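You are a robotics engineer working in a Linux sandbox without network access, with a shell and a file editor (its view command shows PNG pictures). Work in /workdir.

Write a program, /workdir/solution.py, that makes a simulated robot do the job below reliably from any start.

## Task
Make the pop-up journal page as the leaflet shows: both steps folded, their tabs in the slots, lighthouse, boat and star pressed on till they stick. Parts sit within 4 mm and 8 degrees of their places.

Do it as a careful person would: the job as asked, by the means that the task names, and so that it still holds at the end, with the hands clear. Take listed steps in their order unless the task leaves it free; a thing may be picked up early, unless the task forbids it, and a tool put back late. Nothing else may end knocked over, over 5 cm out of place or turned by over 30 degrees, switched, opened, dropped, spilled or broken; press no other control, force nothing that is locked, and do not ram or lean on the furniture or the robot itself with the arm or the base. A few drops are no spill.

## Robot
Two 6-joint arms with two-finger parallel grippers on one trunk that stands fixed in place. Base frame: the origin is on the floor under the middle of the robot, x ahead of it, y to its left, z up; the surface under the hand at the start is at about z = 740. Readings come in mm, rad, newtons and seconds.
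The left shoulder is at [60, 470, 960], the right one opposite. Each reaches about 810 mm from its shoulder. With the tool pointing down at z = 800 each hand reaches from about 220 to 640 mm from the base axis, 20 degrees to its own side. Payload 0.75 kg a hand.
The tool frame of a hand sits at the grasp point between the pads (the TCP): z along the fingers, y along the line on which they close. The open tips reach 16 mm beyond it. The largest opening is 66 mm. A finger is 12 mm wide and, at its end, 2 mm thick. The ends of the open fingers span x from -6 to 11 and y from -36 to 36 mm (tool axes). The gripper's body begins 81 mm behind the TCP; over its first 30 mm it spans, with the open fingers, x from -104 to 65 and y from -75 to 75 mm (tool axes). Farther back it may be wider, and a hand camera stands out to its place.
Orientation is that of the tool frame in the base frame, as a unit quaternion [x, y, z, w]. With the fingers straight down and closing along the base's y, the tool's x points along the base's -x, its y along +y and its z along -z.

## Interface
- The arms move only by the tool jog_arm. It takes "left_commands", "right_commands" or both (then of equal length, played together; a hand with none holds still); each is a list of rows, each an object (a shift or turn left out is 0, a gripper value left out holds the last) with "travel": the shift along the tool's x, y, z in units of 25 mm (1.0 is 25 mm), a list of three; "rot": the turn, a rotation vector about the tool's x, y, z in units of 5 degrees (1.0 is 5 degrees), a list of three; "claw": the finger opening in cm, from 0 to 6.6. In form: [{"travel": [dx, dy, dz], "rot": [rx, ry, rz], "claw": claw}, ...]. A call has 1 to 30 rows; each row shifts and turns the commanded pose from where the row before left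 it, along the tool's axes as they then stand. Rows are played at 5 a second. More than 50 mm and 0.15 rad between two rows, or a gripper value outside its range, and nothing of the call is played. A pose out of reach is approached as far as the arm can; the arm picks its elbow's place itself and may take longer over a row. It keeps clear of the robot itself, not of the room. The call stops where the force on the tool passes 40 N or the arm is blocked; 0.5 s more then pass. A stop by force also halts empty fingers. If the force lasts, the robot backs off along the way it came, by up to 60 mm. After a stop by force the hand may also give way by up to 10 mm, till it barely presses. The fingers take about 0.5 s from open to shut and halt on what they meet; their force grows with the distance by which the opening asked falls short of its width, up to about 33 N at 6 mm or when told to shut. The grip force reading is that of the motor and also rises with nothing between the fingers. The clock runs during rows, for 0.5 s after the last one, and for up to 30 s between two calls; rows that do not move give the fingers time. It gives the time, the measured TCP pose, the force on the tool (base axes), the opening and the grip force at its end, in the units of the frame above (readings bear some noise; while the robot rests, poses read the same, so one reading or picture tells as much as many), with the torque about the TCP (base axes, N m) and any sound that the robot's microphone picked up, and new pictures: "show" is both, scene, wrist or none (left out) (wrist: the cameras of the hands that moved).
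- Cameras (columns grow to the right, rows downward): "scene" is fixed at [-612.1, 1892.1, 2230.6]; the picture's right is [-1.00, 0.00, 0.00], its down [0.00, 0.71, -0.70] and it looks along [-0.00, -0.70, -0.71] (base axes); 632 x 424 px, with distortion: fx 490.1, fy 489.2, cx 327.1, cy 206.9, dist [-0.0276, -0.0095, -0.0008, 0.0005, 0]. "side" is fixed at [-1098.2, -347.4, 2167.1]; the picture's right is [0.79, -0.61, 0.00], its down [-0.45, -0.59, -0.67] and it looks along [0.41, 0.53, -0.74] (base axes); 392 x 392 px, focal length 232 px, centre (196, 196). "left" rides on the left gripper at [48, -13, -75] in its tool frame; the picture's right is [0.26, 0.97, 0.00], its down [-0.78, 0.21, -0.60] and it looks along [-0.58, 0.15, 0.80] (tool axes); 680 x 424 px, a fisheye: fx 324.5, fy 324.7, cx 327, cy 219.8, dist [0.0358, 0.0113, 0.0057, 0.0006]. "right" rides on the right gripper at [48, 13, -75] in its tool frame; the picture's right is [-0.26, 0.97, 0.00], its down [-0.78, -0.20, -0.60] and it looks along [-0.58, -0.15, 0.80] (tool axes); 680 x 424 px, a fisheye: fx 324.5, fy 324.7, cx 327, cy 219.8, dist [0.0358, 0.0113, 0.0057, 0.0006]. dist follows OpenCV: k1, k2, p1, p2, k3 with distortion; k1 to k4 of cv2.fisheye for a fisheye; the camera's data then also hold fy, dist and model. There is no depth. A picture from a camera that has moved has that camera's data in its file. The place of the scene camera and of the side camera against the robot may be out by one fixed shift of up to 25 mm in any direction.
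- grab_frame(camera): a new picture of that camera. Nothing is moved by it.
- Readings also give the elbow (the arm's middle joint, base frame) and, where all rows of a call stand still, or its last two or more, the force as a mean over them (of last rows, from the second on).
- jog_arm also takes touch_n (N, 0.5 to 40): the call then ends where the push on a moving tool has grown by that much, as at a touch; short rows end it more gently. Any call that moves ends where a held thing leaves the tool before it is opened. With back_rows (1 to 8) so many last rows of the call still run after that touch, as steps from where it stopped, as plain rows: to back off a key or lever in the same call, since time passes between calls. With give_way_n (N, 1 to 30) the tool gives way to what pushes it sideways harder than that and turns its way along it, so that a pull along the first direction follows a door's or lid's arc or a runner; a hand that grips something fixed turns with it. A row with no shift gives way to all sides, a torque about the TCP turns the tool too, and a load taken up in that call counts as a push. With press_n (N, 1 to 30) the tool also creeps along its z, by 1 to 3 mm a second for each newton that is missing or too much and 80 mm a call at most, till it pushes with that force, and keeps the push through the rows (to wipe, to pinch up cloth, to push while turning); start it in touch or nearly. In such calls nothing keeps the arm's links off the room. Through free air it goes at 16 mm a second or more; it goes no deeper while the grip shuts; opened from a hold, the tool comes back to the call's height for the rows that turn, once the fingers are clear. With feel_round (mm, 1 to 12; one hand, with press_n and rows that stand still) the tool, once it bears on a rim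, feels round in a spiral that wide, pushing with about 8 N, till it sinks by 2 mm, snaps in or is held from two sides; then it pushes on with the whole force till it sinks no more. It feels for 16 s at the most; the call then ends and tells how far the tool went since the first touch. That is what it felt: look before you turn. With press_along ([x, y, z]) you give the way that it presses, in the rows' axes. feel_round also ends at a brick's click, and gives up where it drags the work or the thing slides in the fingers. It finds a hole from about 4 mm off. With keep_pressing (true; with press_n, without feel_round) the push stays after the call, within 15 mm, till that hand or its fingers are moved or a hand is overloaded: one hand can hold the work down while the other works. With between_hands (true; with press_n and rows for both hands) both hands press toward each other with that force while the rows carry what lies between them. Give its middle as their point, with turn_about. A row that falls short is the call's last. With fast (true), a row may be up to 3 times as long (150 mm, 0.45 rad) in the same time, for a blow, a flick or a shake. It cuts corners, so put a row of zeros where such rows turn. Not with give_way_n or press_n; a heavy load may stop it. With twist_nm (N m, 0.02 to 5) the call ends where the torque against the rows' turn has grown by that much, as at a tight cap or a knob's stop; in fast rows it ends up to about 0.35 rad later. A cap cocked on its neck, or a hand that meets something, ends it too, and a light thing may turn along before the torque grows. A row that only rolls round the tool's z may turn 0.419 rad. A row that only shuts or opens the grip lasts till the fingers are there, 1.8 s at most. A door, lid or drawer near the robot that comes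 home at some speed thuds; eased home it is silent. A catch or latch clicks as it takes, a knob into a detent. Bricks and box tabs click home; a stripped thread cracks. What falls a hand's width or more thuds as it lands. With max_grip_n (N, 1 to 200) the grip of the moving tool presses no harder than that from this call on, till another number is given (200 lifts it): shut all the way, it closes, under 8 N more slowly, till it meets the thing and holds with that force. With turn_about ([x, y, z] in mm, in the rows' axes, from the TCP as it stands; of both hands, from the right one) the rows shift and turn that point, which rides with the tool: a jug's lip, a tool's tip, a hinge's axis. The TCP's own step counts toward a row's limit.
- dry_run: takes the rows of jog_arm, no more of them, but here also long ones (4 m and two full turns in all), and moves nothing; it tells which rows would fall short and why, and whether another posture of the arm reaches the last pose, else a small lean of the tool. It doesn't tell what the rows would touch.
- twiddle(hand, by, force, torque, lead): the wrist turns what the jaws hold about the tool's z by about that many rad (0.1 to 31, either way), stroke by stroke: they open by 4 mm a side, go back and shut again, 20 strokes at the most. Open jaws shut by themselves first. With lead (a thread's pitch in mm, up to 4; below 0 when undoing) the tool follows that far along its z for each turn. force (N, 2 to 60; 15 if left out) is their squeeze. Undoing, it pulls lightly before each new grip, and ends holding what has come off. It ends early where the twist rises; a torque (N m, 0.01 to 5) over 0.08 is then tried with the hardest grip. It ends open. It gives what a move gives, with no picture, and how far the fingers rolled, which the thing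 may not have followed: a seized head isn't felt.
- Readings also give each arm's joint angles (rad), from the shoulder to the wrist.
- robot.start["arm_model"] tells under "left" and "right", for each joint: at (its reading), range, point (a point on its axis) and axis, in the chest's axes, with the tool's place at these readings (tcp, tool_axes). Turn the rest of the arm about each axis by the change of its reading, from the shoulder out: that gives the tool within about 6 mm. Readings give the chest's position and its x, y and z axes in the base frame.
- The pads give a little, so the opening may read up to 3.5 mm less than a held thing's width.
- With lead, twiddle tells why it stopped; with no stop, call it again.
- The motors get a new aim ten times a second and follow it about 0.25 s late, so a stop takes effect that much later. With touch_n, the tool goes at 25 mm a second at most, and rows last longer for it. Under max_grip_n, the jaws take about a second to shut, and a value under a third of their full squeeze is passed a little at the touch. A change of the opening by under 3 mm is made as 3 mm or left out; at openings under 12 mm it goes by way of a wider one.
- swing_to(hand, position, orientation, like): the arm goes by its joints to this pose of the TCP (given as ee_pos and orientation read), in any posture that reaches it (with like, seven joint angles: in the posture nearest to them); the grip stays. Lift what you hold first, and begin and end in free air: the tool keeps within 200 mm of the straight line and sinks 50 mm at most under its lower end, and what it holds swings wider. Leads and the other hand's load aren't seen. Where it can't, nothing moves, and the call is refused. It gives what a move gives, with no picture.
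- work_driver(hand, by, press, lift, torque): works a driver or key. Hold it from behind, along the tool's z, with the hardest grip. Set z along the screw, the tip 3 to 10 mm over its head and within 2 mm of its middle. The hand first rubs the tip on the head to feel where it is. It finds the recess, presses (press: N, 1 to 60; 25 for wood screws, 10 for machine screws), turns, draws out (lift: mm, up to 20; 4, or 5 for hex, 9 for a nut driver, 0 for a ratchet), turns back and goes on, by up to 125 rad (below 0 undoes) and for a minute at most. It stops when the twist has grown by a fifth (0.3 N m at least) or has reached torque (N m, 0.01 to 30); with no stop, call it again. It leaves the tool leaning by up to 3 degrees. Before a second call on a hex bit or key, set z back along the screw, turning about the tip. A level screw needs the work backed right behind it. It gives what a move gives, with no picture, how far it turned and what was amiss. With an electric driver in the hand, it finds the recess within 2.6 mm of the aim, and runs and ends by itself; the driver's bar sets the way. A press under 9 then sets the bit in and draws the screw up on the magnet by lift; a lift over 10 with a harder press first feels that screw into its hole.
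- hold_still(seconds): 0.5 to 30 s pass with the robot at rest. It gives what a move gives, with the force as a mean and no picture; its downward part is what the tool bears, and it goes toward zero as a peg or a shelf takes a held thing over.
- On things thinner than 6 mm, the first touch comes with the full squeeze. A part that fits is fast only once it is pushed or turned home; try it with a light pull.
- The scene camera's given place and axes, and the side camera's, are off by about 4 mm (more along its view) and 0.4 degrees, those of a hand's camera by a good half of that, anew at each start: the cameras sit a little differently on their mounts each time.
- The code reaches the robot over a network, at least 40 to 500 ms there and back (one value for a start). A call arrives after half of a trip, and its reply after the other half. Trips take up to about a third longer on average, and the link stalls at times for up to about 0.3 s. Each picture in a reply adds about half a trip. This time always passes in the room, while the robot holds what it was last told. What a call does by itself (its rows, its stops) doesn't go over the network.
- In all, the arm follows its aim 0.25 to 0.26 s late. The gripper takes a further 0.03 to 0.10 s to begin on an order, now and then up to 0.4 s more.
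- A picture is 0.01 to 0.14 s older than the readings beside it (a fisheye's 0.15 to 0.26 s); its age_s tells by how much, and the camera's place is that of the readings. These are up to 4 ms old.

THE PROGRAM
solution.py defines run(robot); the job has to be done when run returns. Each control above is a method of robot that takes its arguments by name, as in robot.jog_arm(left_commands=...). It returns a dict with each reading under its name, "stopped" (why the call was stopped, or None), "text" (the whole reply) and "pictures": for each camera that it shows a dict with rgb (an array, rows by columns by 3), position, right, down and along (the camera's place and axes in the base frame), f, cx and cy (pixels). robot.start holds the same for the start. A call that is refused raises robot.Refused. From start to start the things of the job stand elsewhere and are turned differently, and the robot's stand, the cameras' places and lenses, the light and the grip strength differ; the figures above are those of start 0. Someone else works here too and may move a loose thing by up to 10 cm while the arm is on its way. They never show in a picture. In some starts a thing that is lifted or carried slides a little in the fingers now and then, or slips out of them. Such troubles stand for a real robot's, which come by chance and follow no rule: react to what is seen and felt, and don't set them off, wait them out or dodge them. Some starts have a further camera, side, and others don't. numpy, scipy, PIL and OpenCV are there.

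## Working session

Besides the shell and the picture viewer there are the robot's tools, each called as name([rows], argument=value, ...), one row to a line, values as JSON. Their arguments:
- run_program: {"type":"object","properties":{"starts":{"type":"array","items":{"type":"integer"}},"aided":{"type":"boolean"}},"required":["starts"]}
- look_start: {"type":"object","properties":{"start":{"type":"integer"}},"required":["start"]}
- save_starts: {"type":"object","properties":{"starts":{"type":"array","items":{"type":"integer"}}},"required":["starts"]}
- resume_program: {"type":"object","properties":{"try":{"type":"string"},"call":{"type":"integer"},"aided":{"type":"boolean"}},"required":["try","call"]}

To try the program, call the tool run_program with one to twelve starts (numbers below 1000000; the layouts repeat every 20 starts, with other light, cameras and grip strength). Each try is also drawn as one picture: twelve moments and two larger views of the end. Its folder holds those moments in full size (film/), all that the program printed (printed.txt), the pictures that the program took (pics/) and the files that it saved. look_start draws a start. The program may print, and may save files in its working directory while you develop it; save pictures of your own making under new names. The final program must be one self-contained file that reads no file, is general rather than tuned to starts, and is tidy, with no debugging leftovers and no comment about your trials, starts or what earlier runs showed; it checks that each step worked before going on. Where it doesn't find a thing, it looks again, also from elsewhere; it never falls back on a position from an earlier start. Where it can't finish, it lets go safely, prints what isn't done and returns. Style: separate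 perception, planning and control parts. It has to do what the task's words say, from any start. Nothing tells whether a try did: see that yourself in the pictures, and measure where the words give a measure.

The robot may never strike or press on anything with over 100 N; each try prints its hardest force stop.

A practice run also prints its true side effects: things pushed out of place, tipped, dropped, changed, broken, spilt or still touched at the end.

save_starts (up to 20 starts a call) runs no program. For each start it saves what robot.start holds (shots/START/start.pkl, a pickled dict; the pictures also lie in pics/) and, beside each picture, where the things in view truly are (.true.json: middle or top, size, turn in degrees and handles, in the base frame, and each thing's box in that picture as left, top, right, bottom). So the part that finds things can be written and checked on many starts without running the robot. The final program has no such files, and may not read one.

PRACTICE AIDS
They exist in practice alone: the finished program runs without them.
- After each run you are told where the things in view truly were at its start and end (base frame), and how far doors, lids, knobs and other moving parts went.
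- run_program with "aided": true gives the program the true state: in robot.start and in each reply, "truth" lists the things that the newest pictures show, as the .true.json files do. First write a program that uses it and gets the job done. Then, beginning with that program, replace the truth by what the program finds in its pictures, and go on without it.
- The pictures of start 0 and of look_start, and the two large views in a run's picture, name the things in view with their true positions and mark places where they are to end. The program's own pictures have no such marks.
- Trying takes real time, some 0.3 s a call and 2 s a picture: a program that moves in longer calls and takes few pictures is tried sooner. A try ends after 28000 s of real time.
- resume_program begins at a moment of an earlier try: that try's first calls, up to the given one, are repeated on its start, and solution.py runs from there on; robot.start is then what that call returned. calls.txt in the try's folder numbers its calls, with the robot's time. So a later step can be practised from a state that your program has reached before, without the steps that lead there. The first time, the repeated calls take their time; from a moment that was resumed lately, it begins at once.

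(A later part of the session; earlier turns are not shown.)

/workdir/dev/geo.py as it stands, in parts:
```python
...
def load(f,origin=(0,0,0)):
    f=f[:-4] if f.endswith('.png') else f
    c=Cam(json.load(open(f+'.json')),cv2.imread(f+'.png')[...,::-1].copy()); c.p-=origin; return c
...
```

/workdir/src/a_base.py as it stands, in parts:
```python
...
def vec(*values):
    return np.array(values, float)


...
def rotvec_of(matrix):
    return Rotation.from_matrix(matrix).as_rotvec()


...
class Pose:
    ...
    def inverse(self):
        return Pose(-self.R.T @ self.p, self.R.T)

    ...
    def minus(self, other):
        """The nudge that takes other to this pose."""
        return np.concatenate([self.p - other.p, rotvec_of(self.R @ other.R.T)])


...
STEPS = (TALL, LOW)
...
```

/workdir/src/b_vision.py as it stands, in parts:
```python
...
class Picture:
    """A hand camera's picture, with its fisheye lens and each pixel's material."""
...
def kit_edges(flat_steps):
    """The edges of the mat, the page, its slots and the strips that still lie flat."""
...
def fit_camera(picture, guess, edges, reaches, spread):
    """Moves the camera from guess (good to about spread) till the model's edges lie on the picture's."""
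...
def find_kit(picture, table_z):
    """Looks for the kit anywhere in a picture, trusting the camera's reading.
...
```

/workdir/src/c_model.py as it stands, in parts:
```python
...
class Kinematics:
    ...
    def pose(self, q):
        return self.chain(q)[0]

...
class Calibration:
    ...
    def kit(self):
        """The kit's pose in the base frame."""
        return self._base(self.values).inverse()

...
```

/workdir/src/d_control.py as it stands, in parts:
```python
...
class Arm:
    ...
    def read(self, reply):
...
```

```bash
cd /workdir; cat dev/f2.py | head -80; cat runs/005_start6/notes.txt | cut -c1-200 | head -70; cat dev/geo.py dev/mont.py; ls runs/005_start6/pics | head
```

```text
from geo import *
from scipy.ndimage import map_coordinates, gaussian_filter1d
data=[]
def nominal(side,pic,st):
    c=Cam(pic); p=np.array(st[side+'_ee_pos']); R=Rot.from_quat(st[side+'_orientation']).as_matrix()
    c.p=R.T@(c.p-p); c.R=R.T@c.R; return c
for i in range(20):
    s=pickle.load(open(f'../shots/{i}/start.pkl','rb'))
    for side in ('left','right'):
        c=nominal(side,s['pictures'][side],s); data.append([side,c,[(66.,c.rgb)]])
for run in ('004_start0','004_start6'):
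    log=pickle.load(open(f'../runs/{run}/log.pkl','rb')); st=log[0][2]
    for side in ('left','right'):
        ims=[]
        for n,kw,r,_ in log[1:]:
            if n=='jog_arm': last=r
            if n=='grab_frame' and kw['camera']==side: ims.append((last[side+'_grip_width'],r['pictures'][side]['rgb']))
        data.append([side,nominal(side,st['pictures'][side],st),ims[:3]])
# g: xa,xb,t, outer edge slopes (dx,dy per dz), inner back edge slopes
def pts(g,w):
    P=[];T=[]
    for sg in (1,-1):
        A=np.array([g[0],w/2+g[2]+g[8],g[7]]); B=np.array([g[1],w/2+g[8],g[7]]); A0=np.array([g[0],w/2+g[8],g[7]])
        d1=np.array([g[3],g[4],-1]); d2=np.array([g[5],g[6],-1]); m=np.array([1,sg,1])
        for s in np.linspace(2,20,10): P.append((A+d1*s)*m); T.append(d1*m*sg)
        for s in np.linspace(3,40,14): P.append((B+d2*s)*m); T.append(-d2*m*sg)
        for s in np.linspace(.2,.8,6): P.append((A0+(B-A0)*s)*m); T.append((A0-B)*m*sg)
    return np.array(P),np.array(T)
def meas(c,rgb,P,T,rng):
    lum=np.sqrt(rgb.astype(np.float32).mean(2)); uv=c.proj(P); t=c.proj(P+T*.01)-uv; t/=np.linalg.norm(t,axis=1)[:,None]; n=np.c_[-t[:,1],t[:,0]]*SG
    s=np.arange(-rng,rng+.01,.25); q=uv[:,None]+s[None,:,None]*n[:,None]; pr=map_coordinates(lum,[q[...,1],q[...,0]],order=1); gr=gaussian_filter1d(pr,3,axis=1,order=1)
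    gr=gr*(np.roll(pr,10,axis=1)<8.5); j=gr.argmax(1); return gr.max(1)>.12,uv+s[j][:,None]*n,n
g=np.array([6.2,-4,1.5,.35,.45,-.25,.08,16,0]); X=np.zeros((len(data),6)); SG=-1; NG=len(g); W=1/np.array([1.3,1.3,2,.004,.004,.004])
for rng in (12,10,8,6,4,3,3,2,2,2):
    M=[[meas(d[1].moved(x),im,*pts(g,w),rng) for w,im in d[2]] for d,x in zip(data,X)]
    for it in range(4):
        H=np.zeros((NG+X.size,)*2); b=np.zeros(len(H)); allr=[]
        for k,(d,m) in enumerate(zip(data,M)):
            def f(v):
                c=d[1].moved(v[NG:]); return np.concatenate([(((c.proj(pts(v[:NG],w)[0])-q)*n).sum(1))[ok] for (w,_),(ok,q,n) in zip(d[2],m)])
            v=np.r_[g,X[k]]; r=f(v); J=np.array([(f(v+e*1e-5)-r)/1e-5 for e in np.eye(len(v))]).T
            wt=1/(1+(r/max(.3,rng/6))**2)/.5**2; ix=np.r_[np.arange(NG),NG+6*k+np.arange(6)]; allr.append(r)
            H[np.ix_(ix,ix)]+=J.T@(J*wt[:,None]); b[ix]+=J.T@(wt*r)
            H[ix[NG:],ix[NG:]]+=W**2; b[ix[NG:]]+=W**2*X[k]
        dx=-np.linalg.solve(H+1e-6*np.eye(len(H)),b); g=g+dx[:NG]; X=X+dx[NG:].reshape(-1,6)
print(g.round(3).tolist(),np.median(np.abs(np.concatenate(allr))),np.sqrt(np.diag(np.linalg.inv(H)))[:NG])
print('mean',X[:40:2].mean(0),X[1:40:2].mean(0),'std',X[:40].std(0)*[1,1,1,1e3,1e3,1e3]); print(X[40:]*[1,1,1,1e3,1e3,1e3])
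out=[]
for k in (40,41):
  for w,im in data[k][2][::2]:
    im=cv2.resize(im,None,fx=3,fy=3,interpolation=cv2.INTER_CUBIC)
    for u in data[k][1].moved(X[k]).proj(pts(g,w)[0]): cv2.circle(im,(int(u[0]*3+1),int(u[1]*3+1)),2,(255,0,0),-1)
    out.append(im[300:800,560:1480])
save('../pics/a.png',np.vstack([np.hstack(out[:2]),np.hstack(out[2:])]))
/workdir/runs/005_start6 True
[(array([313.5, -47.5, 751. ]), 322), (array([292.1, 14.4, 751. ]), 289)] 0.26598229000000007
swing #2 r tip [22.4 -58.6 123.5] miss [2.4 1.4 3.5] [0.3 -0.5 0.2] F [2.5 3.8 -1.5] w 66.1 [[0.1, 0.0, 0.0], [0.1, 0.0, 0.0]]
 settled #7 r tip [19.8 -60.1 120.2] miss [-0.2 -0.1 0.2] [-0.1 0. 0.2] F [-1.8 -3.5 -0.8] w 66.1 [[0.1, 0.0, 0.0], [0.1, 0.0, 0.0]]
 look 0 [0.1 0.1 0.1] [0. -0. 0.] 0.1
 fingers 0 [0. 0. 0. 0. 0. 0.]
swing #9 r tip [101.8 -62.4 108.7] miss [-2.3 -1.5 0.2] [0. 0.1 -0.1] F [1.7 3.6 -1.1] w 66.1 [[0.1, 0.0, 0.0], [0.1, 0.0, 0.0]]
 settled #14 r tip [105.1 -60.8 109.7] miss [0.9 0.1 1.2] [0.2 -0.3 -0.3] F [2.9 3.3 -1.2] w 66.1 [[0.1, 0.0, 0.0], [0.1, 0.0, 0.0]]
 look 0 [-0.1 -0.1 -0. ] [-0. 0. 0.] 0.09
 fingers 0 [0. 0. 0. 0. 0. 0.]
swing #16 r tip [29.9 -98.6 94. ] miss [0.4 0.2 2.8] [0.4 -0.2 0. ] F [-2.7 -2.6 0.9] w 66.1 [[0.1, 0.0, 0.0], [0.1, 0.0, 0.0]]
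 settled #20 r tip [29.4 -98.7 91.2] miss [-0.1 0.1 -0. ] [-0.2 0.2 0.1] F [-2.3 -2.2 0.3] w 66.1 [[0.1, 0.0, 0.0], [0.1, 0.0, 0.0]]
 look 12 [0.1 0.1 -0. ] [0. -0. -0.] 0.09
swing #22 r tip [8.8 -47.7 122.3] miss [-1.7 -1.5 -0.2] [-0.1 -0.1 -0.2] F [2.3 3.4 -0.8] w 66.1 [[0.1, 0.0, 0.0], [0.1, 0.0, 0.0]]
 settled #24 r tip [10.7 -46.3 122.8] miss [0.2 -0. 0.3] [-0.2 0.3 0. ] F [-1.8 -2.3 0. ] w 66.1 [[0.1, 0.0, 0.0], [0.1, 0.0, 0.0]]
 look 0 [0.2 0.1 0.1] [0. -0. -0.] 0.08
swing #26 r tip [123.7 -92.1 106.3] miss [-0.5 0.4 -1.6] [0.2 0.3 0. ] F [-3.4 -2.2 -0.1] w 66.1 [[0.1, 0.0, 0.0], [0.1, 0.0, 0.0]]
 settled #31 r tip [126.1 -91.5 108.3] miss [1.8 1. 0.4] [0.1 -0.3 0.1] F [-3.5 -3.3 -0.4] w 66.1 [[0.1, 0.0, 0.0], [0.1, 0.0, 0.0]]
 look 0 [0.1 0.1 0.1] [0. -0. -0.1] 0.09
swing #33 r tip [57.4 -33.9 112.4] miss [-0. -2.3 -1.2] [-0.2 0.2 -0.3] F [2.9 2.2 -1.5] w 66.1 [[0.1, 0.0, 0.0], [0.1, 0.0, 0.0]]
 settled #38 r tip [57.1 -31.7 113.2] miss [-0.3 -0.2 -0.4] [-0.1 -0.1 0.1] F [3.2 3.1 -1.1] w 66.1 [[0.1, 0.0, 0.0], [0.1, 0.0, 0.0]]
 look 0 [-0.1 -0. -0. ] [0. -0. -0.] 0.07
swing #40 r tip [-13.7 -73.3 103. ] miss [0.3 -0.5 0.8] [-0.1 -0.2 0.1] F [2. 3.7 -0.8] w 66.1 [[0.1, 0.0, 0.0], [0.1, 0.0, 0.0]]
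 settled #44 r tip [-14.1 -73. 102.2] miss [-0.1 -0.1 0. ] [0. 0.2 -0.4] F [0.7 3.3 -1.2] w 66.1 [[0.1, 0.0, 0.0], [0.1, 0.0, 0.0]]
 look 312 [23. -34.2 -4.1] [-4.6 -3.8 8.9] 0.09
swing #46 r tip [68.6 -45.5 131.2] miss [-0.4 0.5 2.4] [-0. -0.4 0.2] F [-2.9 -2.5 -0.2] w 66.1 [[0.1, 0.0, 0.0], [0.1, 0.0, 0.0]]
 settled #51 r tip [68.5 -45.8 128.2] miss [-0.4 0.2 -0.6] [0.2 -0.1 0.3] F [0.1 0.5 1. ] w 66.1 [[0.1, 0.0, 0.0], [0.1, 0.0, 0.0]]
 look 316 [-2. 1.7 0.4] [-0. 0.4 0.3] 0.11
swing #53 r tip [-0.2 -101.9 119.1] miss [-2.4 0. 1.3] [0.1 0.2 -0.1] F [2.4 1.5 -1. ] w 66.1 [[0.1, 0.0, 0.0], [0.1, 0.0, 0.0]]
 settled #58 r tip [2.4 -101.9 117.3] miss [0.3 0. -0.5] [-0.1 -0.1 0. ] F [1.5 2.2 -0.9] w 66.1 [[0.1, 0.0, 0.0], [0.1, 0.0, 0.0]]
 look 332 [1.1 -0.5 0.9] [-0.1 0.2 0. ] 0.09
swing #60 r tip [8.9 -28.1 128.7] miss [0.2 0.1 -1.2] [-0. -0.2 0.2] F [0.9 0.6 0.9] w 66.1 [[0.1, 0.0, 0.0], [0.1, 0.0, 0.0]]
 settled #65 r tip [8.4 -27.6 130.8] miss [-0.3 0.5 0.9] [0.2 0. 0.1] F [3.3 3.3 -0.7] w 66.1 [[0.1, 0.0, 0.0], [0.1, 0.0, 0.0]]
 look 278 [0.7 -1.1 0.3] [0. 0.1 0. ] 0.1
swing #67 r tip [22.5 -19.6 117.4] miss [1.4 1.1 2.2] [0.3 -0.5 0.1] F [-1.8 -2.6 0.7] w 66.1 [[0.1, 0.0, 0.0], [0.1, 0.0, 0.0]]
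 settled #72 r tip [19.6 -20.3 115.8] miss [-1.5 0.4 0.6] [0.2 -0.1 0.5] F [1.4 2.2 -2.5] w 66.1 [[0.1, 0.0, 0.0], [0.1, 0.0, 0.0]]
 look 263 [-0.1 -0.4 -0.2] [-0.2 -0. 0.1] 0.12
swing #75 r tip [12.6 -82.8 125.6] miss [0.3 1.2 -0.7] [0.3 0.2 0. ] F [-3.7 -1.7 -0.9] w 66.1 [[0.1, 0.0, 0.0], [0.1, 0.0, 0.0]]
 settled #80 r tip [12.1 -82.5 126.6] miss [-0.2 1.4 0.2] [0.4 -0. -0.1] F [2.5 5.1 -0.6] w 66.1 [[0.1, 0.0, 0.0], [0.1, 0.0, 0.0]]
 look 342 [-0.2 -0.4 -0.2] [-0.1 0.1 -0. ] 0.15
swing #82 r tip [114.4 -61.1 111. ] miss [0.2 1.2 -0.3] [0.2 0. -0.1] F [-0.1 0.7 1.7] w 66.1 [[0.1, 0.0, 0.0], [0.1, 0.0, 0.0]]
 settled #87 r tip [114.2 -62.5 112.8] miss [-0. -0.2 1.5] [-0.3 0.2 0.1] F [-2.4 -2.6 -0.4] w 66.1 [[0.1, 0.0, 0.0], [0.1, 0.0, 0.0]]
 look 199 [0.1 0.2 0.1] [-0.1 -0.1 0. ] 0.12
swing #89 r tip [103.7 -107.6 113.9] miss [-0.3 1. -2.3] [0.2 0.4 -0.2] F [3. 2. -1.8] w 66.1 [[0.1, 0.0, 0.0], [0.1, 0.0, 0.0]]
 settled #94 r tip [102.7 -108.7 115.6] miss [-1.3 -0.2 -0.6] [-0.1 0.3 0.2] F [1.6 2.6 -0.9] w 66.1 [[0.1, 0.0, 0.0], [0.1, 0.0, 0.0]]
 look 155 [-0.3 0.4 -0.4] [-0.2 -0.2 -0.1] 0.2
[[-1.2 0. 4.9 0. ]
 [6.9 -1.3 4.3 1.2]
 [-1.1 -0.8 7.8 0.6]
 [0.6 12.6 -1.6 6.2]
 [1.4 2.5 4. -1.7]
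 [-2.7 4. 2.7 0.6]]
[[13.6 -19.4 -3.4 -4.1 -1.8 64.8]
 [8.8 -2.6 7.7 -77.1 32.7 -49.5]
 [-0.8 0.5 -0.2 -1.2 1.5 0.2]
 [0. 0.1 -0.2 0.3 -1.9 -0.2]
 [-0.1 -0.1 0. -0. 0.2 0.1]
 [1.2 0.3 -0.7 0.3 -6.1 -0.3]]
[300.2 -28. 754.5]
swing #97 l tip [21.7 60.3 123.8] miss [1.7 0.3 3.8] [0.2 -0.6 -0.2] F [-3. 5.2 0.2] w 66.1 [[0.1, 0.0, 0.0], [0.1, 0.0, 0.0]]
 settled #102 l tip [22.8 59.5 122.4] miss [2.8 -0.5 2.4] [-0.3 -0.6 0. ] F [2.7 -4.3 -1.1] w 66.1 [[0.1, 0.0, 0.0], [0.1, 0.0, 0.0]]
 look 307 [10.4 -24.2 -0.2] [2.2 0.3 1.9] 0.09
 fingers 0 [-0.1 -0.2 -0.2 -0.3 0.1 -0. ]
swing #104 l tip [85.7 40.9 95.5] miss [2. 3. -2.3] [0.6 -0.2 -0.1] F [3.1 -4. -0.3] w 66.1 [[0.1, 0.0, 0.0], [0.1, 0.0, 0.0]]
 settled #109 l tip [83.5 37.3 96.9] miss [-0.2 -0.6 -0.8] [-0.1 -0.1 0.1] F [-1.1 2.7 0.6] w 66.1 [[0.1, 0.0, 0.0], [0.1, 0.0, 0.0]]
 look 229 [-0. -0.1 -1. ] [0.3 -0.2 0.1] 0.1
 fingers 0 [1. 0.6 0.2 -0.1 -0.3 -0.1]
swing #111 l tip [-3.9 82.7 97.2] miss [0.2 -0.7 0.5] [0. -0. 0.1] F [2.7 -2.7 -1.3] w 66.1 [[0.1, 0.0, 0.0], [0.1, 0.0, 0.0]]
 settled #116 l tip [-3.4 82.9 97.1] miss [0.7 -0.4 0.4] [0.1 -0.2 -0.2] F [0.3 0.2 -1.7] w 66.1 [[0.1, 0.0, 0.0], [0.1, 0.0, 0.0]]
 look 326 [0.1 0.2 0.7] [0. -0.1 0. ] 0.11
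import numpy as np, cv2, json, pickle
from scipy.spatial.transform import Rotation as Rot
from scipy.optimize import least_squares
np.set_printoptions(precision=2, suppress=True, linewidth=200)
class Cam:
    def __init__(s,d,rgb=None):
        s.p=np.array(d['position'],float); R=np.c_[d['right'],d['down'],d['along']]; u,_,v=np.linalg.svd(R); s.R=u@v
        s.f=np.array([d['f'],d.get('fy',d['f'])]); s.c=np.array([d['cx'],d['cy']]); s.k=np.array(d['dist']); s.rgb=d['rgb'] if rgb is None else rgb
    def moved(s,x):
        import copy; c=copy.copy(s); c.p=s.p+x[:3]; c.R=Rot.from_rotvec(x[3:6]).as_matrix()@s.R; return c
    def proj(s,P):
        q=(np.asarray(P,float)-s.p)@s.R; r=np.hypot(q[...,0],q[...,1])+1e-9; t=np.arctan2(r,q[...,2]); t2=t*t
        td=t*(1+t2*(s.k[0]+t2*(s.k[1]+t2*(s.k[2]+t2*s.k[3]))))
        return q[...,:2]*(td/r)[...,None]*s.f+s.c
    def ray(s,uv):
        m=(np.asarray(uv,float)-s.c)/s.f; td=np.hypot(m[...,0],m[...,1])+1e-9; t=td.copy()
        for _ in range(8):
            t2=t*t; t=td/(1+t2*(s.k[0]+t2*(s.k[1]+t2*(s.k[2]+t2*s.k[3]))))
        d=np.concatenate([m*(np.sin(t)/td)[...,None],np.cos(t)[...,None]],-1); return d@s.R.T
    def hit(s,uv,z,axis=2):
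        d=s.ray(uv); return s.p+d*((z-s.p[axis])/d[...,axis])[...,None]
    def top(s,x0,x1,y0,y1,z,res):
        X,Y=np.meshgrid(np.arange(x1,x0,-res),np.arange(y1,y0,-res),indexing='ij')
        uv=s.proj(np.stack([X,Y,np.full_like(X,z)],-1)).astype(np.float32)
        return cv2.remap(s.rgb,uv[...,0],uv[...,1],cv2.INTER_CUBIC)
def load(f,origin=(0,0,0)):
    f=f[:-4] if f.endswith('.png') else f
    c=Cam(json.load(open(f+'.json')),cv2.imread(f+'.png')[...,::-1].copy()); c.p-=origin; return c
def save(f,im): cv2.imwrite(f,np.ascontiguousarray(im[...,::-1]))
import sys
from PIL import Image, ImageDraw
def mont(files,out,cols=2,scale=1.0,rot=False,crop=None):
    ims=[Image.open(f).convert('RGB') for f in files]
    if crop: ims=[i.crop(crop) for i in ims]
    if rot: ims=[i.rotate(180) for i in ims]
    ims=[i.resize((int(i.width*scale),int(i.height*scale)),Image.LANCZOS) for i in ims]
    w=max(i.width for i in ims);h=max(i.height for i in ims)
    W=Image.new('RGB',(w*cols,h*((len(ims)+cols-1)//cols)))
    for k,(im,f) in enumerate(zip(ims,files)):
        ImageDraw.Draw(im).text((3,3),f.split('/')[-1],fill=(255,0,0)); W.paste(im,((k%cols)*w,(k//cols)*h))
    W.save(out)
if __name__=='__main__':
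    import argparse
    a=argparse.ArgumentParser(); a.add_argument('files',nargs='+'); a.add_argument('-o',default='/workdir/pics/a.png'); a.add_argument('-c',type=int,default=2); a.add_argument('-s',type=float,default=1); a.add_argument('-r',action='store_true'); a.add_argument('--crop',type=int,nargs=4)
    a=a.parse_args(); mont(a.files,a.o,a.c,a.s,a.r,a.crop)
000_left.json
000_left.png
000_right.json
000_right.png
000_scene.json
000_scene.png
000_side.json
000_side.png
009_right.json
009_right.png
```

View /workdir/start0/pics/000_right.png

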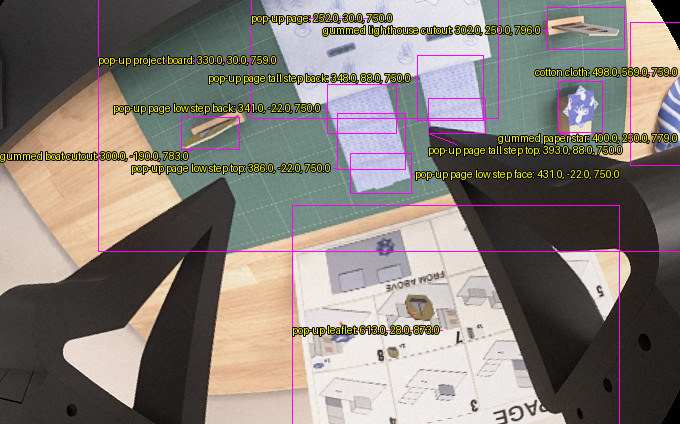

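View /workdir/start0/pics/000_left.png

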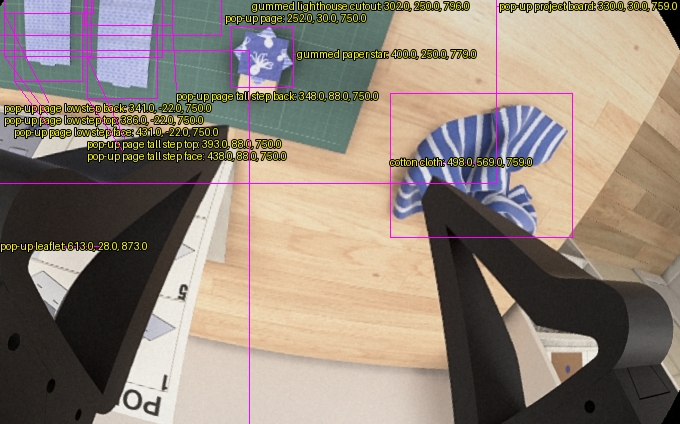

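```bash
cd /workdir; ls -la pics | head -40; cat dev/fit0.py; cat shots/0/pics/000_right.true.json | head -c 2500
```

```text
total 4068
drwxr-xr-x 2 agent agent    4096 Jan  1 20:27 .
drwxr-xr-x 9 agent agent    4096 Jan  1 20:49 ..
-rw-r--r-- 1 agent agent 1803908 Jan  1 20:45 a.png
-rw-r--r-- 1 agent agent 2347761 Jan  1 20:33 b.png
from geo import *
from scipy.ndimage import map_coordinates, gaussian_filter1d
def classes(rgb):
    L=np.log(cv2.GaussianBlur(rgb.astype(np.float32),(0,0),1.0)+4)
    g=L[...,1]-0.5*(L[...,0]+L[...,2]); 
    mat=(g>0.10)&(L[...,1]>np.log(45))&(L[...,2]>L[...,0])
    lv=np.median(L[...,2][mat])
    card=(g<0.08)&(L[...,2]>lv+0.25)&(L[...,2]-L[...,0]>-0.08)
    wood=(L[...,0]-L[...,2]>0.2)&(L[...,0]>lv)
    return mat,card,wood
def seg(a,b,kind,step=4):
    a=np.array(a,float);b=np.array(b,float);n=max(1,int(np.linalg.norm(b-a)/step))
    return [(a+(b-a)*(i+.5)/n,(b-a)/np.linalg.norm(b-a),kind) for i in range(n)]
def model(g):
    # bright side on the left when walking a->b seen from above
    S=[]
    def poly(P,z,kind,step=4):
        for a,b in zip(P[:-1],P[1:]): S.extend(seg((*a,z),(*b,z),kind,step))
    yt,yl,wt,wl=58,-52,g['wt']/2,g['wl']/2
    poly([(70,yt+wt),(70,115),(-70,115),(-70,-115),(70,-115),(70,yl-wl)],0,0)
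    poly([(70,yl+wl),(70,yt-wt)],0,0)
    for y,w,e,tw,te in((yt,wt,g['et'],g['twt']/2,g['tet']),(yl,wl,g['el'],g['twl']/2,g['tel'])):
        poly([(70,y-w),(e,y-w),(e,y-tw)],g['zs'],0); poly([(e,y+tw),(e,y+w),(70,y+w)],g['zs'],0); poly([(te,y-tw+1),(te,y+tw-1)],g['zs'],0)
    for y,x,l in((yt,g['sxt'],g['slt']/2),(yl,g['sxl'],g['sll']/2)):
        w=g['sw']/2
        poly([(x-w,y-l+1),(x-w,y+l-1)],0,2,2); poly([(x+w,y+l-1),(x+w,y-l+1)],0,2,2)
        poly([(x-w+1,y+l),(x+w-1,y+l)],0,2,1); poly([(x+w-1,y-l),(x-w+1,y-l)],0,2,1)
    poly([(-82,-330),(-82,330),(238,330),(238,-330),(-82,-330)],g['zm'],1,10)
    return np.array([s[0] for s in S]),np.array([s[1] for s in S]),np.array([s[2] for s in S])
def samp(im,uv): return map_coordinates(im,[uv[...,1],uv[...,0]],order=1,mode='nearest')
def measure(c,P,T,K,rng,cl,lum):
    uv=c.proj(P); t=c.proj(P+T*0.1)-uv; t/=np.linalg.norm(t,axis=1)[:,None]
    n=np.c_[t[:,1],-t[:,0]]   # toward the bright side
    H,W=lum.shape
    s=np.arange(-rng-5,rng+5.01,0.5); pts=uv[:,None]+s[None,:,None]*n[:,None]
    prof=samp(lum,pts); gr=gaussian_filter1d(prof,1.5,axis=1,order=1)
    mat,card,wood=[samp(x.astype(np.float32),pts)>0.5 for x in cl]
    sh=lambda a,k: np.roll(a,-k,axis=1)
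    ok=np.where((K==0)[:,None],sh(card,5)&(sh(mat,-6)|sh(mat,-10)),np.where((K==1)[:,None],sh(wood,6)&sh(mat,-6),sh(card,10)&(rng<5)))
    ok&=(np.abs(s)<=rng)[None]&(pts[...,0]>3)&(pts[...,0]<W-4)&(pts[...,1]>3)&(pts[...,1]<H-4)
    ok&=(gr>=sh(gr,1))&(gr>=sh(gr,-1))&(gr>2)
    sc=np.where(ok,gr*np.exp(-0.5*(s/rng)**2),0); j=sc.argmax(1); i=np.arange(len(P)); good=(sc[i,j]>0)&(((P-c.p)@c.R[:,2])>5)
    a,b,d=gr[i,j-1],gr[i,j],gr[i,np.minimum(j+1,len(s)-1)]
    off=s[j]+0.5*np.clip(0.5*(a-d)/np.minimum(a-2*b+d,-1e-6),-.5,.5)
    return good,uv+off[:,None]*n,n
def fit(c0,g,x=None,rngs=(45,35,25,15,8,4,3,2)):
    P,T,K=model(g); cl=classes(c0.rgb); lum=c0.rgb.astype(np.float32).mean(2); x=np.zeros(6) if x is None else x
    for rng in rngs:
        good,m,n=measure(c0.moved(x),P,T,K,rng,cl,lum)
        f=lambda x: np.r_[((c0.moved(x).proj(P[good])-m[good])*n[good]).sum(1),x[:3]/15*max(rng/4,.5),x[3:]/.08*max(rng/4,.5)]
        r=least_squares(f,x,loss='cauchy',f_scale=max(0.4,rng/6),x_scale=[1,1,1,.005,.005,.005]); x=r.x
    return x,good,m,n,np.median(np.abs(r.fun))
G=dict(wt=68.05,wl=72.05,et=210.1,el=196.1,twt=24.3,twl=26.3,tet=213.1,tel=199.1,zs=-0.15,sxt=32,sxl=18,slt=28,sll=28,sw=3.7,zm=-2.5)
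{"time_s": 0.0, "things": [{"name": "gummed lighthouse cutout", "centre": [302.0, 250.0, 796.0], "size": [42.0, 94.0, 2.0], "yaw": -90.0, "tilt": 88, "foot_top_z": [749.0, 843.0], "box": [547, 7, 624, 49]}, {"name": "gummed boat cutout", "centre": [300.0, -190.0, 783.0], "size": [68.0, 68.0, 2.0], "yaw": -90.0, "tilt": 90, "foot_top_z": [749.0, 817.0], "box": [181, 117, 239, 149]}, {"name": "gummed paper star", "centre": [400.0, 250.0, 779.0], "size": [58.0, 58.0, 1.0], "yaw": -90.0, "tilt": 0, "foot_top_z": [778.0, 780.0], "box": [558, 81, 602, 132]}, {"name": "pop-up page low step back", "centre": [341.0, -22.0, 750.0], "moves": "turns", "axis": [0.0, -1.0, 0.0], "pivot": [322.0, -22.0, 750.0], "now": 0.1, "shut_open": [90.0, 0.0], "box": [327, 84, 396, 133]}, {"name": "pop-up page", "centre": [252.0, 30.0, 750.0], "size": [230.0, 140.0, 2.0], "yaw": -90.0, "tilt": 0, "foot_top_z": [749.0, 751.0], "box": [251, -74, 498, 118]}, {"name": "pop-up page low step top", "centre": [386.0, -22.0, 750.0], "moves": "turns", "axis": [0.0, -1.0, 0.0], "pivot": [360.0, -22.0, 750.0], "now": 0.0, "shut_open": [90.0, 0.0], "box": [337, 113, 405, 169]}, {"name": "pop-up project board", "centre": [330.0, 30.0, 759.0], "size": [660.0, 320.0, 39.0], "yaw": -90.0, "tilt": 0, "foot_top_z": [740.0, 779.0], "box": [98, -130, 685, 251]}, {"name": "pop-up page tall step back", "centre": [348.0, 88.0, 750.0], "moves": "turns", "axis": [0.0, -1.0, 0.0], "pivot": [322.0, 88.0, 750.0], "now": 0.1, "shut_open": [90.0, 0.0], "box": [417, 55, 483, 120]}, {"name": "pop-up page low step face", "centre": [431.0, -22.0, 750.0], "handles": [[441.0, -22.0, 750.0]], "moves": "turns", "axis": [0.0, -1.0, 0.0], "pivot": [412.0, -22.0, 750.0], "now": 0.0, "shut_open": [90.0, 0.0], "box": [350, 153, 411, 193]},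 {"name": "pop-up page tall step top", "centre": [393.0, 88.0, 750.0], "moves": "turns", "axis": [0.0, -1.0, 0.0], "pivot": [374.0, 88.0, 750.0], "now": 0.0, "shut_open": [90.0, 0.0], "box": [428, 98, 485, 133]}, {"name": "pop-up page tall step face", "centre": [438.0, 88.0, 750.0], "handles": [[455.0, 88.0, 750.0]], "moves": "turns", "axis": [0.0, -1.0, 0.0], "pivot": [412.0, 88.0, 750.0], "now": 0.0, "shut_open": [90.0, 0.0]}, {"name": "cotton cloth", "centre": [498.0, 569.0, 759.0], "corners": [[364.0, 637.0, 741.0], [428.0, 453.0, 745.0], [550.0, 446.0, 741.0], [570.0, 681.0, 755.0]], "top_z": 806.0, "own_corners": [[570.0, 681.0, 755.0], [473.0, 645.0, 741.0], [364.0, 637.0, 741.0], [54
```

```bash
cd /workdir/dev; cat > lib.py <<'E'
import glob,pickle
exec(''.join(open(f).read() for f in sorted(glob.glob('/workdir/src/[a-e]_*.py'))))
np.set_printoptions(precision=2, suppress=True, linewidth=200)
def save(f,im): cv2.imwrite(f,np.ascontiguousarray(im[...,::-1]))
def pics_of(run):
    log=pickle.load(open(f'/workdir/runs/{run}/log.pkl','rb')); out=[]
    for k,(n,kw,r,_) in enumerate(log):
        for h in ('left','right'):
            if h in (r.get('pictures') or {}): out.append((k,h,r))
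    return out
E
cat > t1.py <<'E'
from lib import *
import time
items=[]
for i in range(20):
    s=pickle.load(open(f'../shots/{i}/start.pkl','rb'))
    for h in ('left','right'): items.append((f's{i}',h,s))
items+=[(f'r{k}',h,r) for k,h,r in pics_of('005_start6')]
for n,h,r in items:
    t0=time.process_time()
    p=Picture(r['pictures'][h]); kit,area=find_kit(p,751)
    g=kit.inverse()@p.read_pose
    f=fit_camera(p,g,kit_edges(STEPS),(40,28,18,10,6,4,2.5),vec(20,20,15,.08,.08,.08))
    print(n,h[0],kit.p,np.degrees(rotvec_of(kit.R)[2]).round(),int(area),f.support,f.pose.minus(g)*[1,1,1,57,57,57],round(time.process_time()-t0,2))
E
python3 t1.py
```

```text
s0 l [246.9  28.5 751. ] 0.0 117 162 [-1.91 -2.83 -1.27  0.24  0.23  1.27] 0.15
s0 r [263.7  28.1 751. ] 6.0 364 265 [21.8  -6.51  2.28  0.75  2.49  1.08] 0.13
s1 l [229.1  52.9 751. ] -3.0 102 167 [-6.26 17.87  0.75 -1.89 -0.16 -0.05] 0.13
s1 r [247.7  35.8 751. ] -3.0 337 277 [-9.6   5.61 -6.39 -0.54 -1.71  0.29] 0.13
s2 l [351.2  -2.4 751. ] 6.0 325 196 [-28.83 -37.09  -1.68   2.94  -2.32   4.19] 0.13
s2 r [361.7  -0.3 751. ] 0.0 378 267 [  1.98 -28.73   5.5    4.82   0.57  -0.37] 0.13
s3 l [233.4  48.8 751. ] -3.0 191 240 [-8.4  13.6   1.06 -1.15 -0.94 -0.85] 0.13
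s3 r [243.2  48.9 751. ] 0.0 199 236 [-5.89 19.56 -3.24 -2.43 -0.95 -2.3 ] 0.13
s4 l [246.4  35.3 751. ] 0.0 113 167 [-5.52  2.53 -2.95 -0.2  -0.72 -0.17] 0.13
s4 r [253.3  49.1 751. ] -3.0 217 233 [ 2.27 12.14 -2.71 -2.13  0.45  0.21] 0.13
s5 l [228.3  58.8 751. ] -3.0 156 223 [-13.15  21.1    7.37  -1.74  -0.19   0.92] 0.13
s5 r [278.9   8.3 751. ] 0.0 401 280 [ 26.03 -28.17   7.33   3.84   3.4    2.19] 0.13
s6 l [313.5 -47.5 751. ] 3.0 322 219 [  3.41 -26.48   0.96   2.35   0.58   2.05] 0.13
s6 r [292.1  14.4 751. ] -6.0 289 244 [-17.34  33.06  -6.07  -4.28  -2.98  -2.2 ] 0.14
s7 l [329.1  22.  751. ] -3.0 281 256 [-11.66 -14.84   1.73   1.22  -1.04   1.85] 0.13
s7 r [344.1  38.2 751. ] -3.0 416 399 [-9.8  14.22 -1.77 -1.04 -0.91 -2.35] 0.13
s8 l [241.1  39.9 751. ] 0.0 97 154 [-11.06   8.9   -1.11  -1.09  -0.47   1.28] 0.13
s8 r [240.4  46.2 751. ] 0.0 309 244 [-10.34  19.87  -4.25  -2.07  -1.52  -2.9 ] 0.13
s9 l [253.3 -66.1 751. ] 0.0 220 234 [-2.34  1.55  0.28  0.   -0.51 -0.96] 0.13
s9 r [254.1 -91.1 751. ] 3.0 192 242 [ 11.31 -17.78   0.62   2.26   1.76   1.  ] 0.13
s10 l [276.8  14.4 751. ] 3.0 113 160 [14.13 -5.45  1.59  0.71  1.89  0.45] 0.13
s10 r [260.2  25.1 751. ] -3.0 350 266 [ 2.9  -7.99  1.02  1.41  0.61 -0.05] 0.13
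s11 l [320.4  37.8 751. ] 0.0 295 206 [20.14 11.91  4.66 -1.28  2.62 -0.97] 0.13
s11 r [282.9  25.7 751. ] 0.0 375 259 [-20.59   1.87   3.54  -0.62  -2.01   0.4 ] 0.13
s12 l [262.6  -8.8 751. ] 0.0 190 239 [10.71 15.71 -3.28 -1.76  0.65 -2.03] 0.12
s12 r [252.3 -13.8 751. ] -3.0 352 274 [ 2.63  4.42  1.96 -0.5   0.54 -1.55] 0.13
s13 l [341.9 -60.  751. ] 3.0 302 163 [-20.64 -44.16  -3.46   4.2   -2.16   3.33] 0.13
s13 r [339.2 -14.4 751. ] 0.0 238 222 [-12.65  13.18  -5.82  -1.61  -2.58  -1.68] 0.13
s14 l [563.3 -75.7 751. ] -36.0 192 5 [ 7.98 -0.99  6.35  2.28 -6.67  0.91] 0.13
s14 r [232.9  47.1 751. ] 0.0 180 195 [-19.43  22.06  -1.69  -3.86  -3.44  -0.47] 0.12
s15 l [297.6  11.7 751. ] -3.0 156 217 [ 6.62 30.84  3.71 -3.63  1.32 -0.76] 0.12
s15 r [292.9 -34.1 751. ] -3.0 305 262 [-14.89 -10.69  -5.13   1.38  -2.05   0.11] 0.12
s16 l [308.  21. 751.] -3.0 221 219 [ 27.33 -10.99   0.5    1.     2.04  -1.18] 0.12
s16 r [299.8  36.7 751. ] 0.0 415 310 [-9.84 11.72  5.56 -1.42 -0.89 -1.05] 0.13
s17 l [261.6  95.8 751. ] -6.0 225 270 [24.07 65.76  8.31 -7.37  3.22 -2.7 ] 0.12
s17 r [239.7  23.7 751. ] 3.0 205 251 [-7.82 -0.67 -3.38  0.32 -1.16  0.5 ] 0.12
s18 l [277.5 -15.9 751. ] -6.0 121 155 [12.77 -7.03 -3.6   0.53  0.7  -0.8 ] 0.12
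s18 r [292.9 -19.3 751. ] 6.0 422 335 [-4.19  2.9  -4.76 -0.05 -1.05 -1.61] 0.13
s19 l [356.1  20.9 751. ] 3.0 271 208 [ -8.03 -10.29  -1.24   0.61  -0.51   2.73] 0.13
s19 r [357.1  11.3 751. ] 0.0 390 258 [  3.09 -19.22   4.42   2.3    0.68   1.2 ] 0.12
r0 l [313.5 -47.5 751. ] 3.0 322 219 [  3.41 -26.48   0.96   2.35   0.58   2.05] 0.12
r0 r [292.1  14.4 751. ] -6.0 289 244 [-17.34  33.06  -6.07  -4.28  -2.98  -2.2 ] 0.12
r8 r [307.   14.4 751. ] -12.0 278 253 [-17.59  32.23  -5.39  -4.08  -2.84  -6.17] 0.12
r15 r [771.3   1.  751. ] 45.0 414 1 [ 2.43 -0.75  5.02  0.27 -5.24 -0.53] 0.13
r21 r [318.6  19.8 751. ] -12.0 334 253 [-19.01  36.26  -4.17  -4.03  -2.45  -5.52] 0.13
r25 r [300.   13.7 751. ] -12.0 399 326 [-31.75  32.34  -3.03  -3.96  -3.44  -5.68] 0.12
r32 r [313.8  16.7 751. ] -6.0 309 256 [-3.44 24.97 -0.8  -4.56 -2.1  -0.33] 0.13
r39 r [309.1  33.6 751. ] -15.0 440 310 [-37.94  33.83  -4.98  -3.05  -2.89  -7.97] 0.12
r45 r [294.    4.3 751. ] -12.0 408 313 [-39.35  31.9   -4.25  -3.94  -4.35  -6.  ] 0.13
r52 r [304.7  18.7 751. ] -12.0 326 316 [-25.32  30.24  -6.13  -3.9   -3.47  -5.72] 0.13
r59 r [306.1   3.4 751. ] -9.0 453 332 [-17.42  22.56  -2.72  -3.53  -2.68  -2.48] 0.12
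r66 r [309.5  -9.2 751. ] -9.0 336 278 [-15.59  13.44  -8.8   -2.    -3.49  -1.71] 0.12
r73 r [312.8 -17.1 751. ] -6.0 328 263 [-5.18  6.74 -9.08 -2.5  -3.44  1.32] 0.12
r74 r [312.9 -17.2 751. ] -6.0 329 263 [-5.18  6.64 -9.15 -2.49 -3.46  1.32] 0.13
r81 r [299.5   7.6 751. ] -9.0 417 342 [-22.    25.42  -3.93  -3.56  -2.89  -2.77] 0.14
r88 r [310.5  34.9 751. ] -15.0 197 199 [-29.41  41.98  -4.78  -4.78  -3.88  -9.39] 0.13
r95 r [754.  235.3 751. ] 42.0 260 8 [13.91 -8.8   6.93 -2.04  1.34  1.29] 0.12
r103 l [304. -36. 751.] 3.0 305 307 [  1.53 -12.49  -0.14   2.19   0.27   1.83] 0.12
r110 l [304.8 -39.6 751. ] 3.0 208 229 [  1.66 -14.61  -1.58   2.38   0.21   1.92] 0.12
r117 l [315.6 -33.6 751. ] 3.0 411 326 [  5.6  -12.95  -1.14   1.38   0.76   0.51] 0.13
r124 l [314.2 -39.3 751. ] 3.0 151 188 [  6.2  -14.83  -3.27   2.22   0.51   1.46] 0.13
r131 l [ 788.9 -260.6  751. ] -42.0 395 10 [ 1.42 -3.57 19.1  -0.99 -1.06 -2.59] 0.12
r135 l [312.1 -38.9 751. ] 3.0 209 234 [  5.75 -14.51  -3.07   2.22   0.43   1.29] 0.12
r138 l [313.3 -40.  751. ] 3.0 239 236 [  4.41 -16.07  -2.23   2.19   0.51   1.44] 0.12
r145 l [306. -40. 751.] 3.0 409 310 [  2.1  -17.68  -1.1    2.35   0.05   1.61] 0.12
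r152 l [311.6 -39.6 751. ] 3.0 400 314 [  1.82 -11.28  -1.22   1.58   0.76   0.81] 0.13
r155 l [307.8 -37.6 751. ] 3.0 206 197 [  1.98 -12.25  -1.32   2.13   0.52   1.48] 0.13
r162 l [322.5 -41.8 751. ] 6.0 341 307 [  3.36 -18.98  -1.23   1.56   0.82   3.72] 0.12
r169 l [306.1 -38.1 751. ] 3.0 329 298 [ 1.33 -8.4   1.04  2.23  0.65  1.65] 0.12
r176 l [310.1 -44.9 751. ] 6.0 459 353 [ -3.9  -20.88  -0.33   2.01   0.5    4.05] 0.13
r183 l [309.1 -42.6 751. ] 3.0 374 328 [  1.47 -16.58  -0.11   2.33   0.5    1.55] 0.13
```

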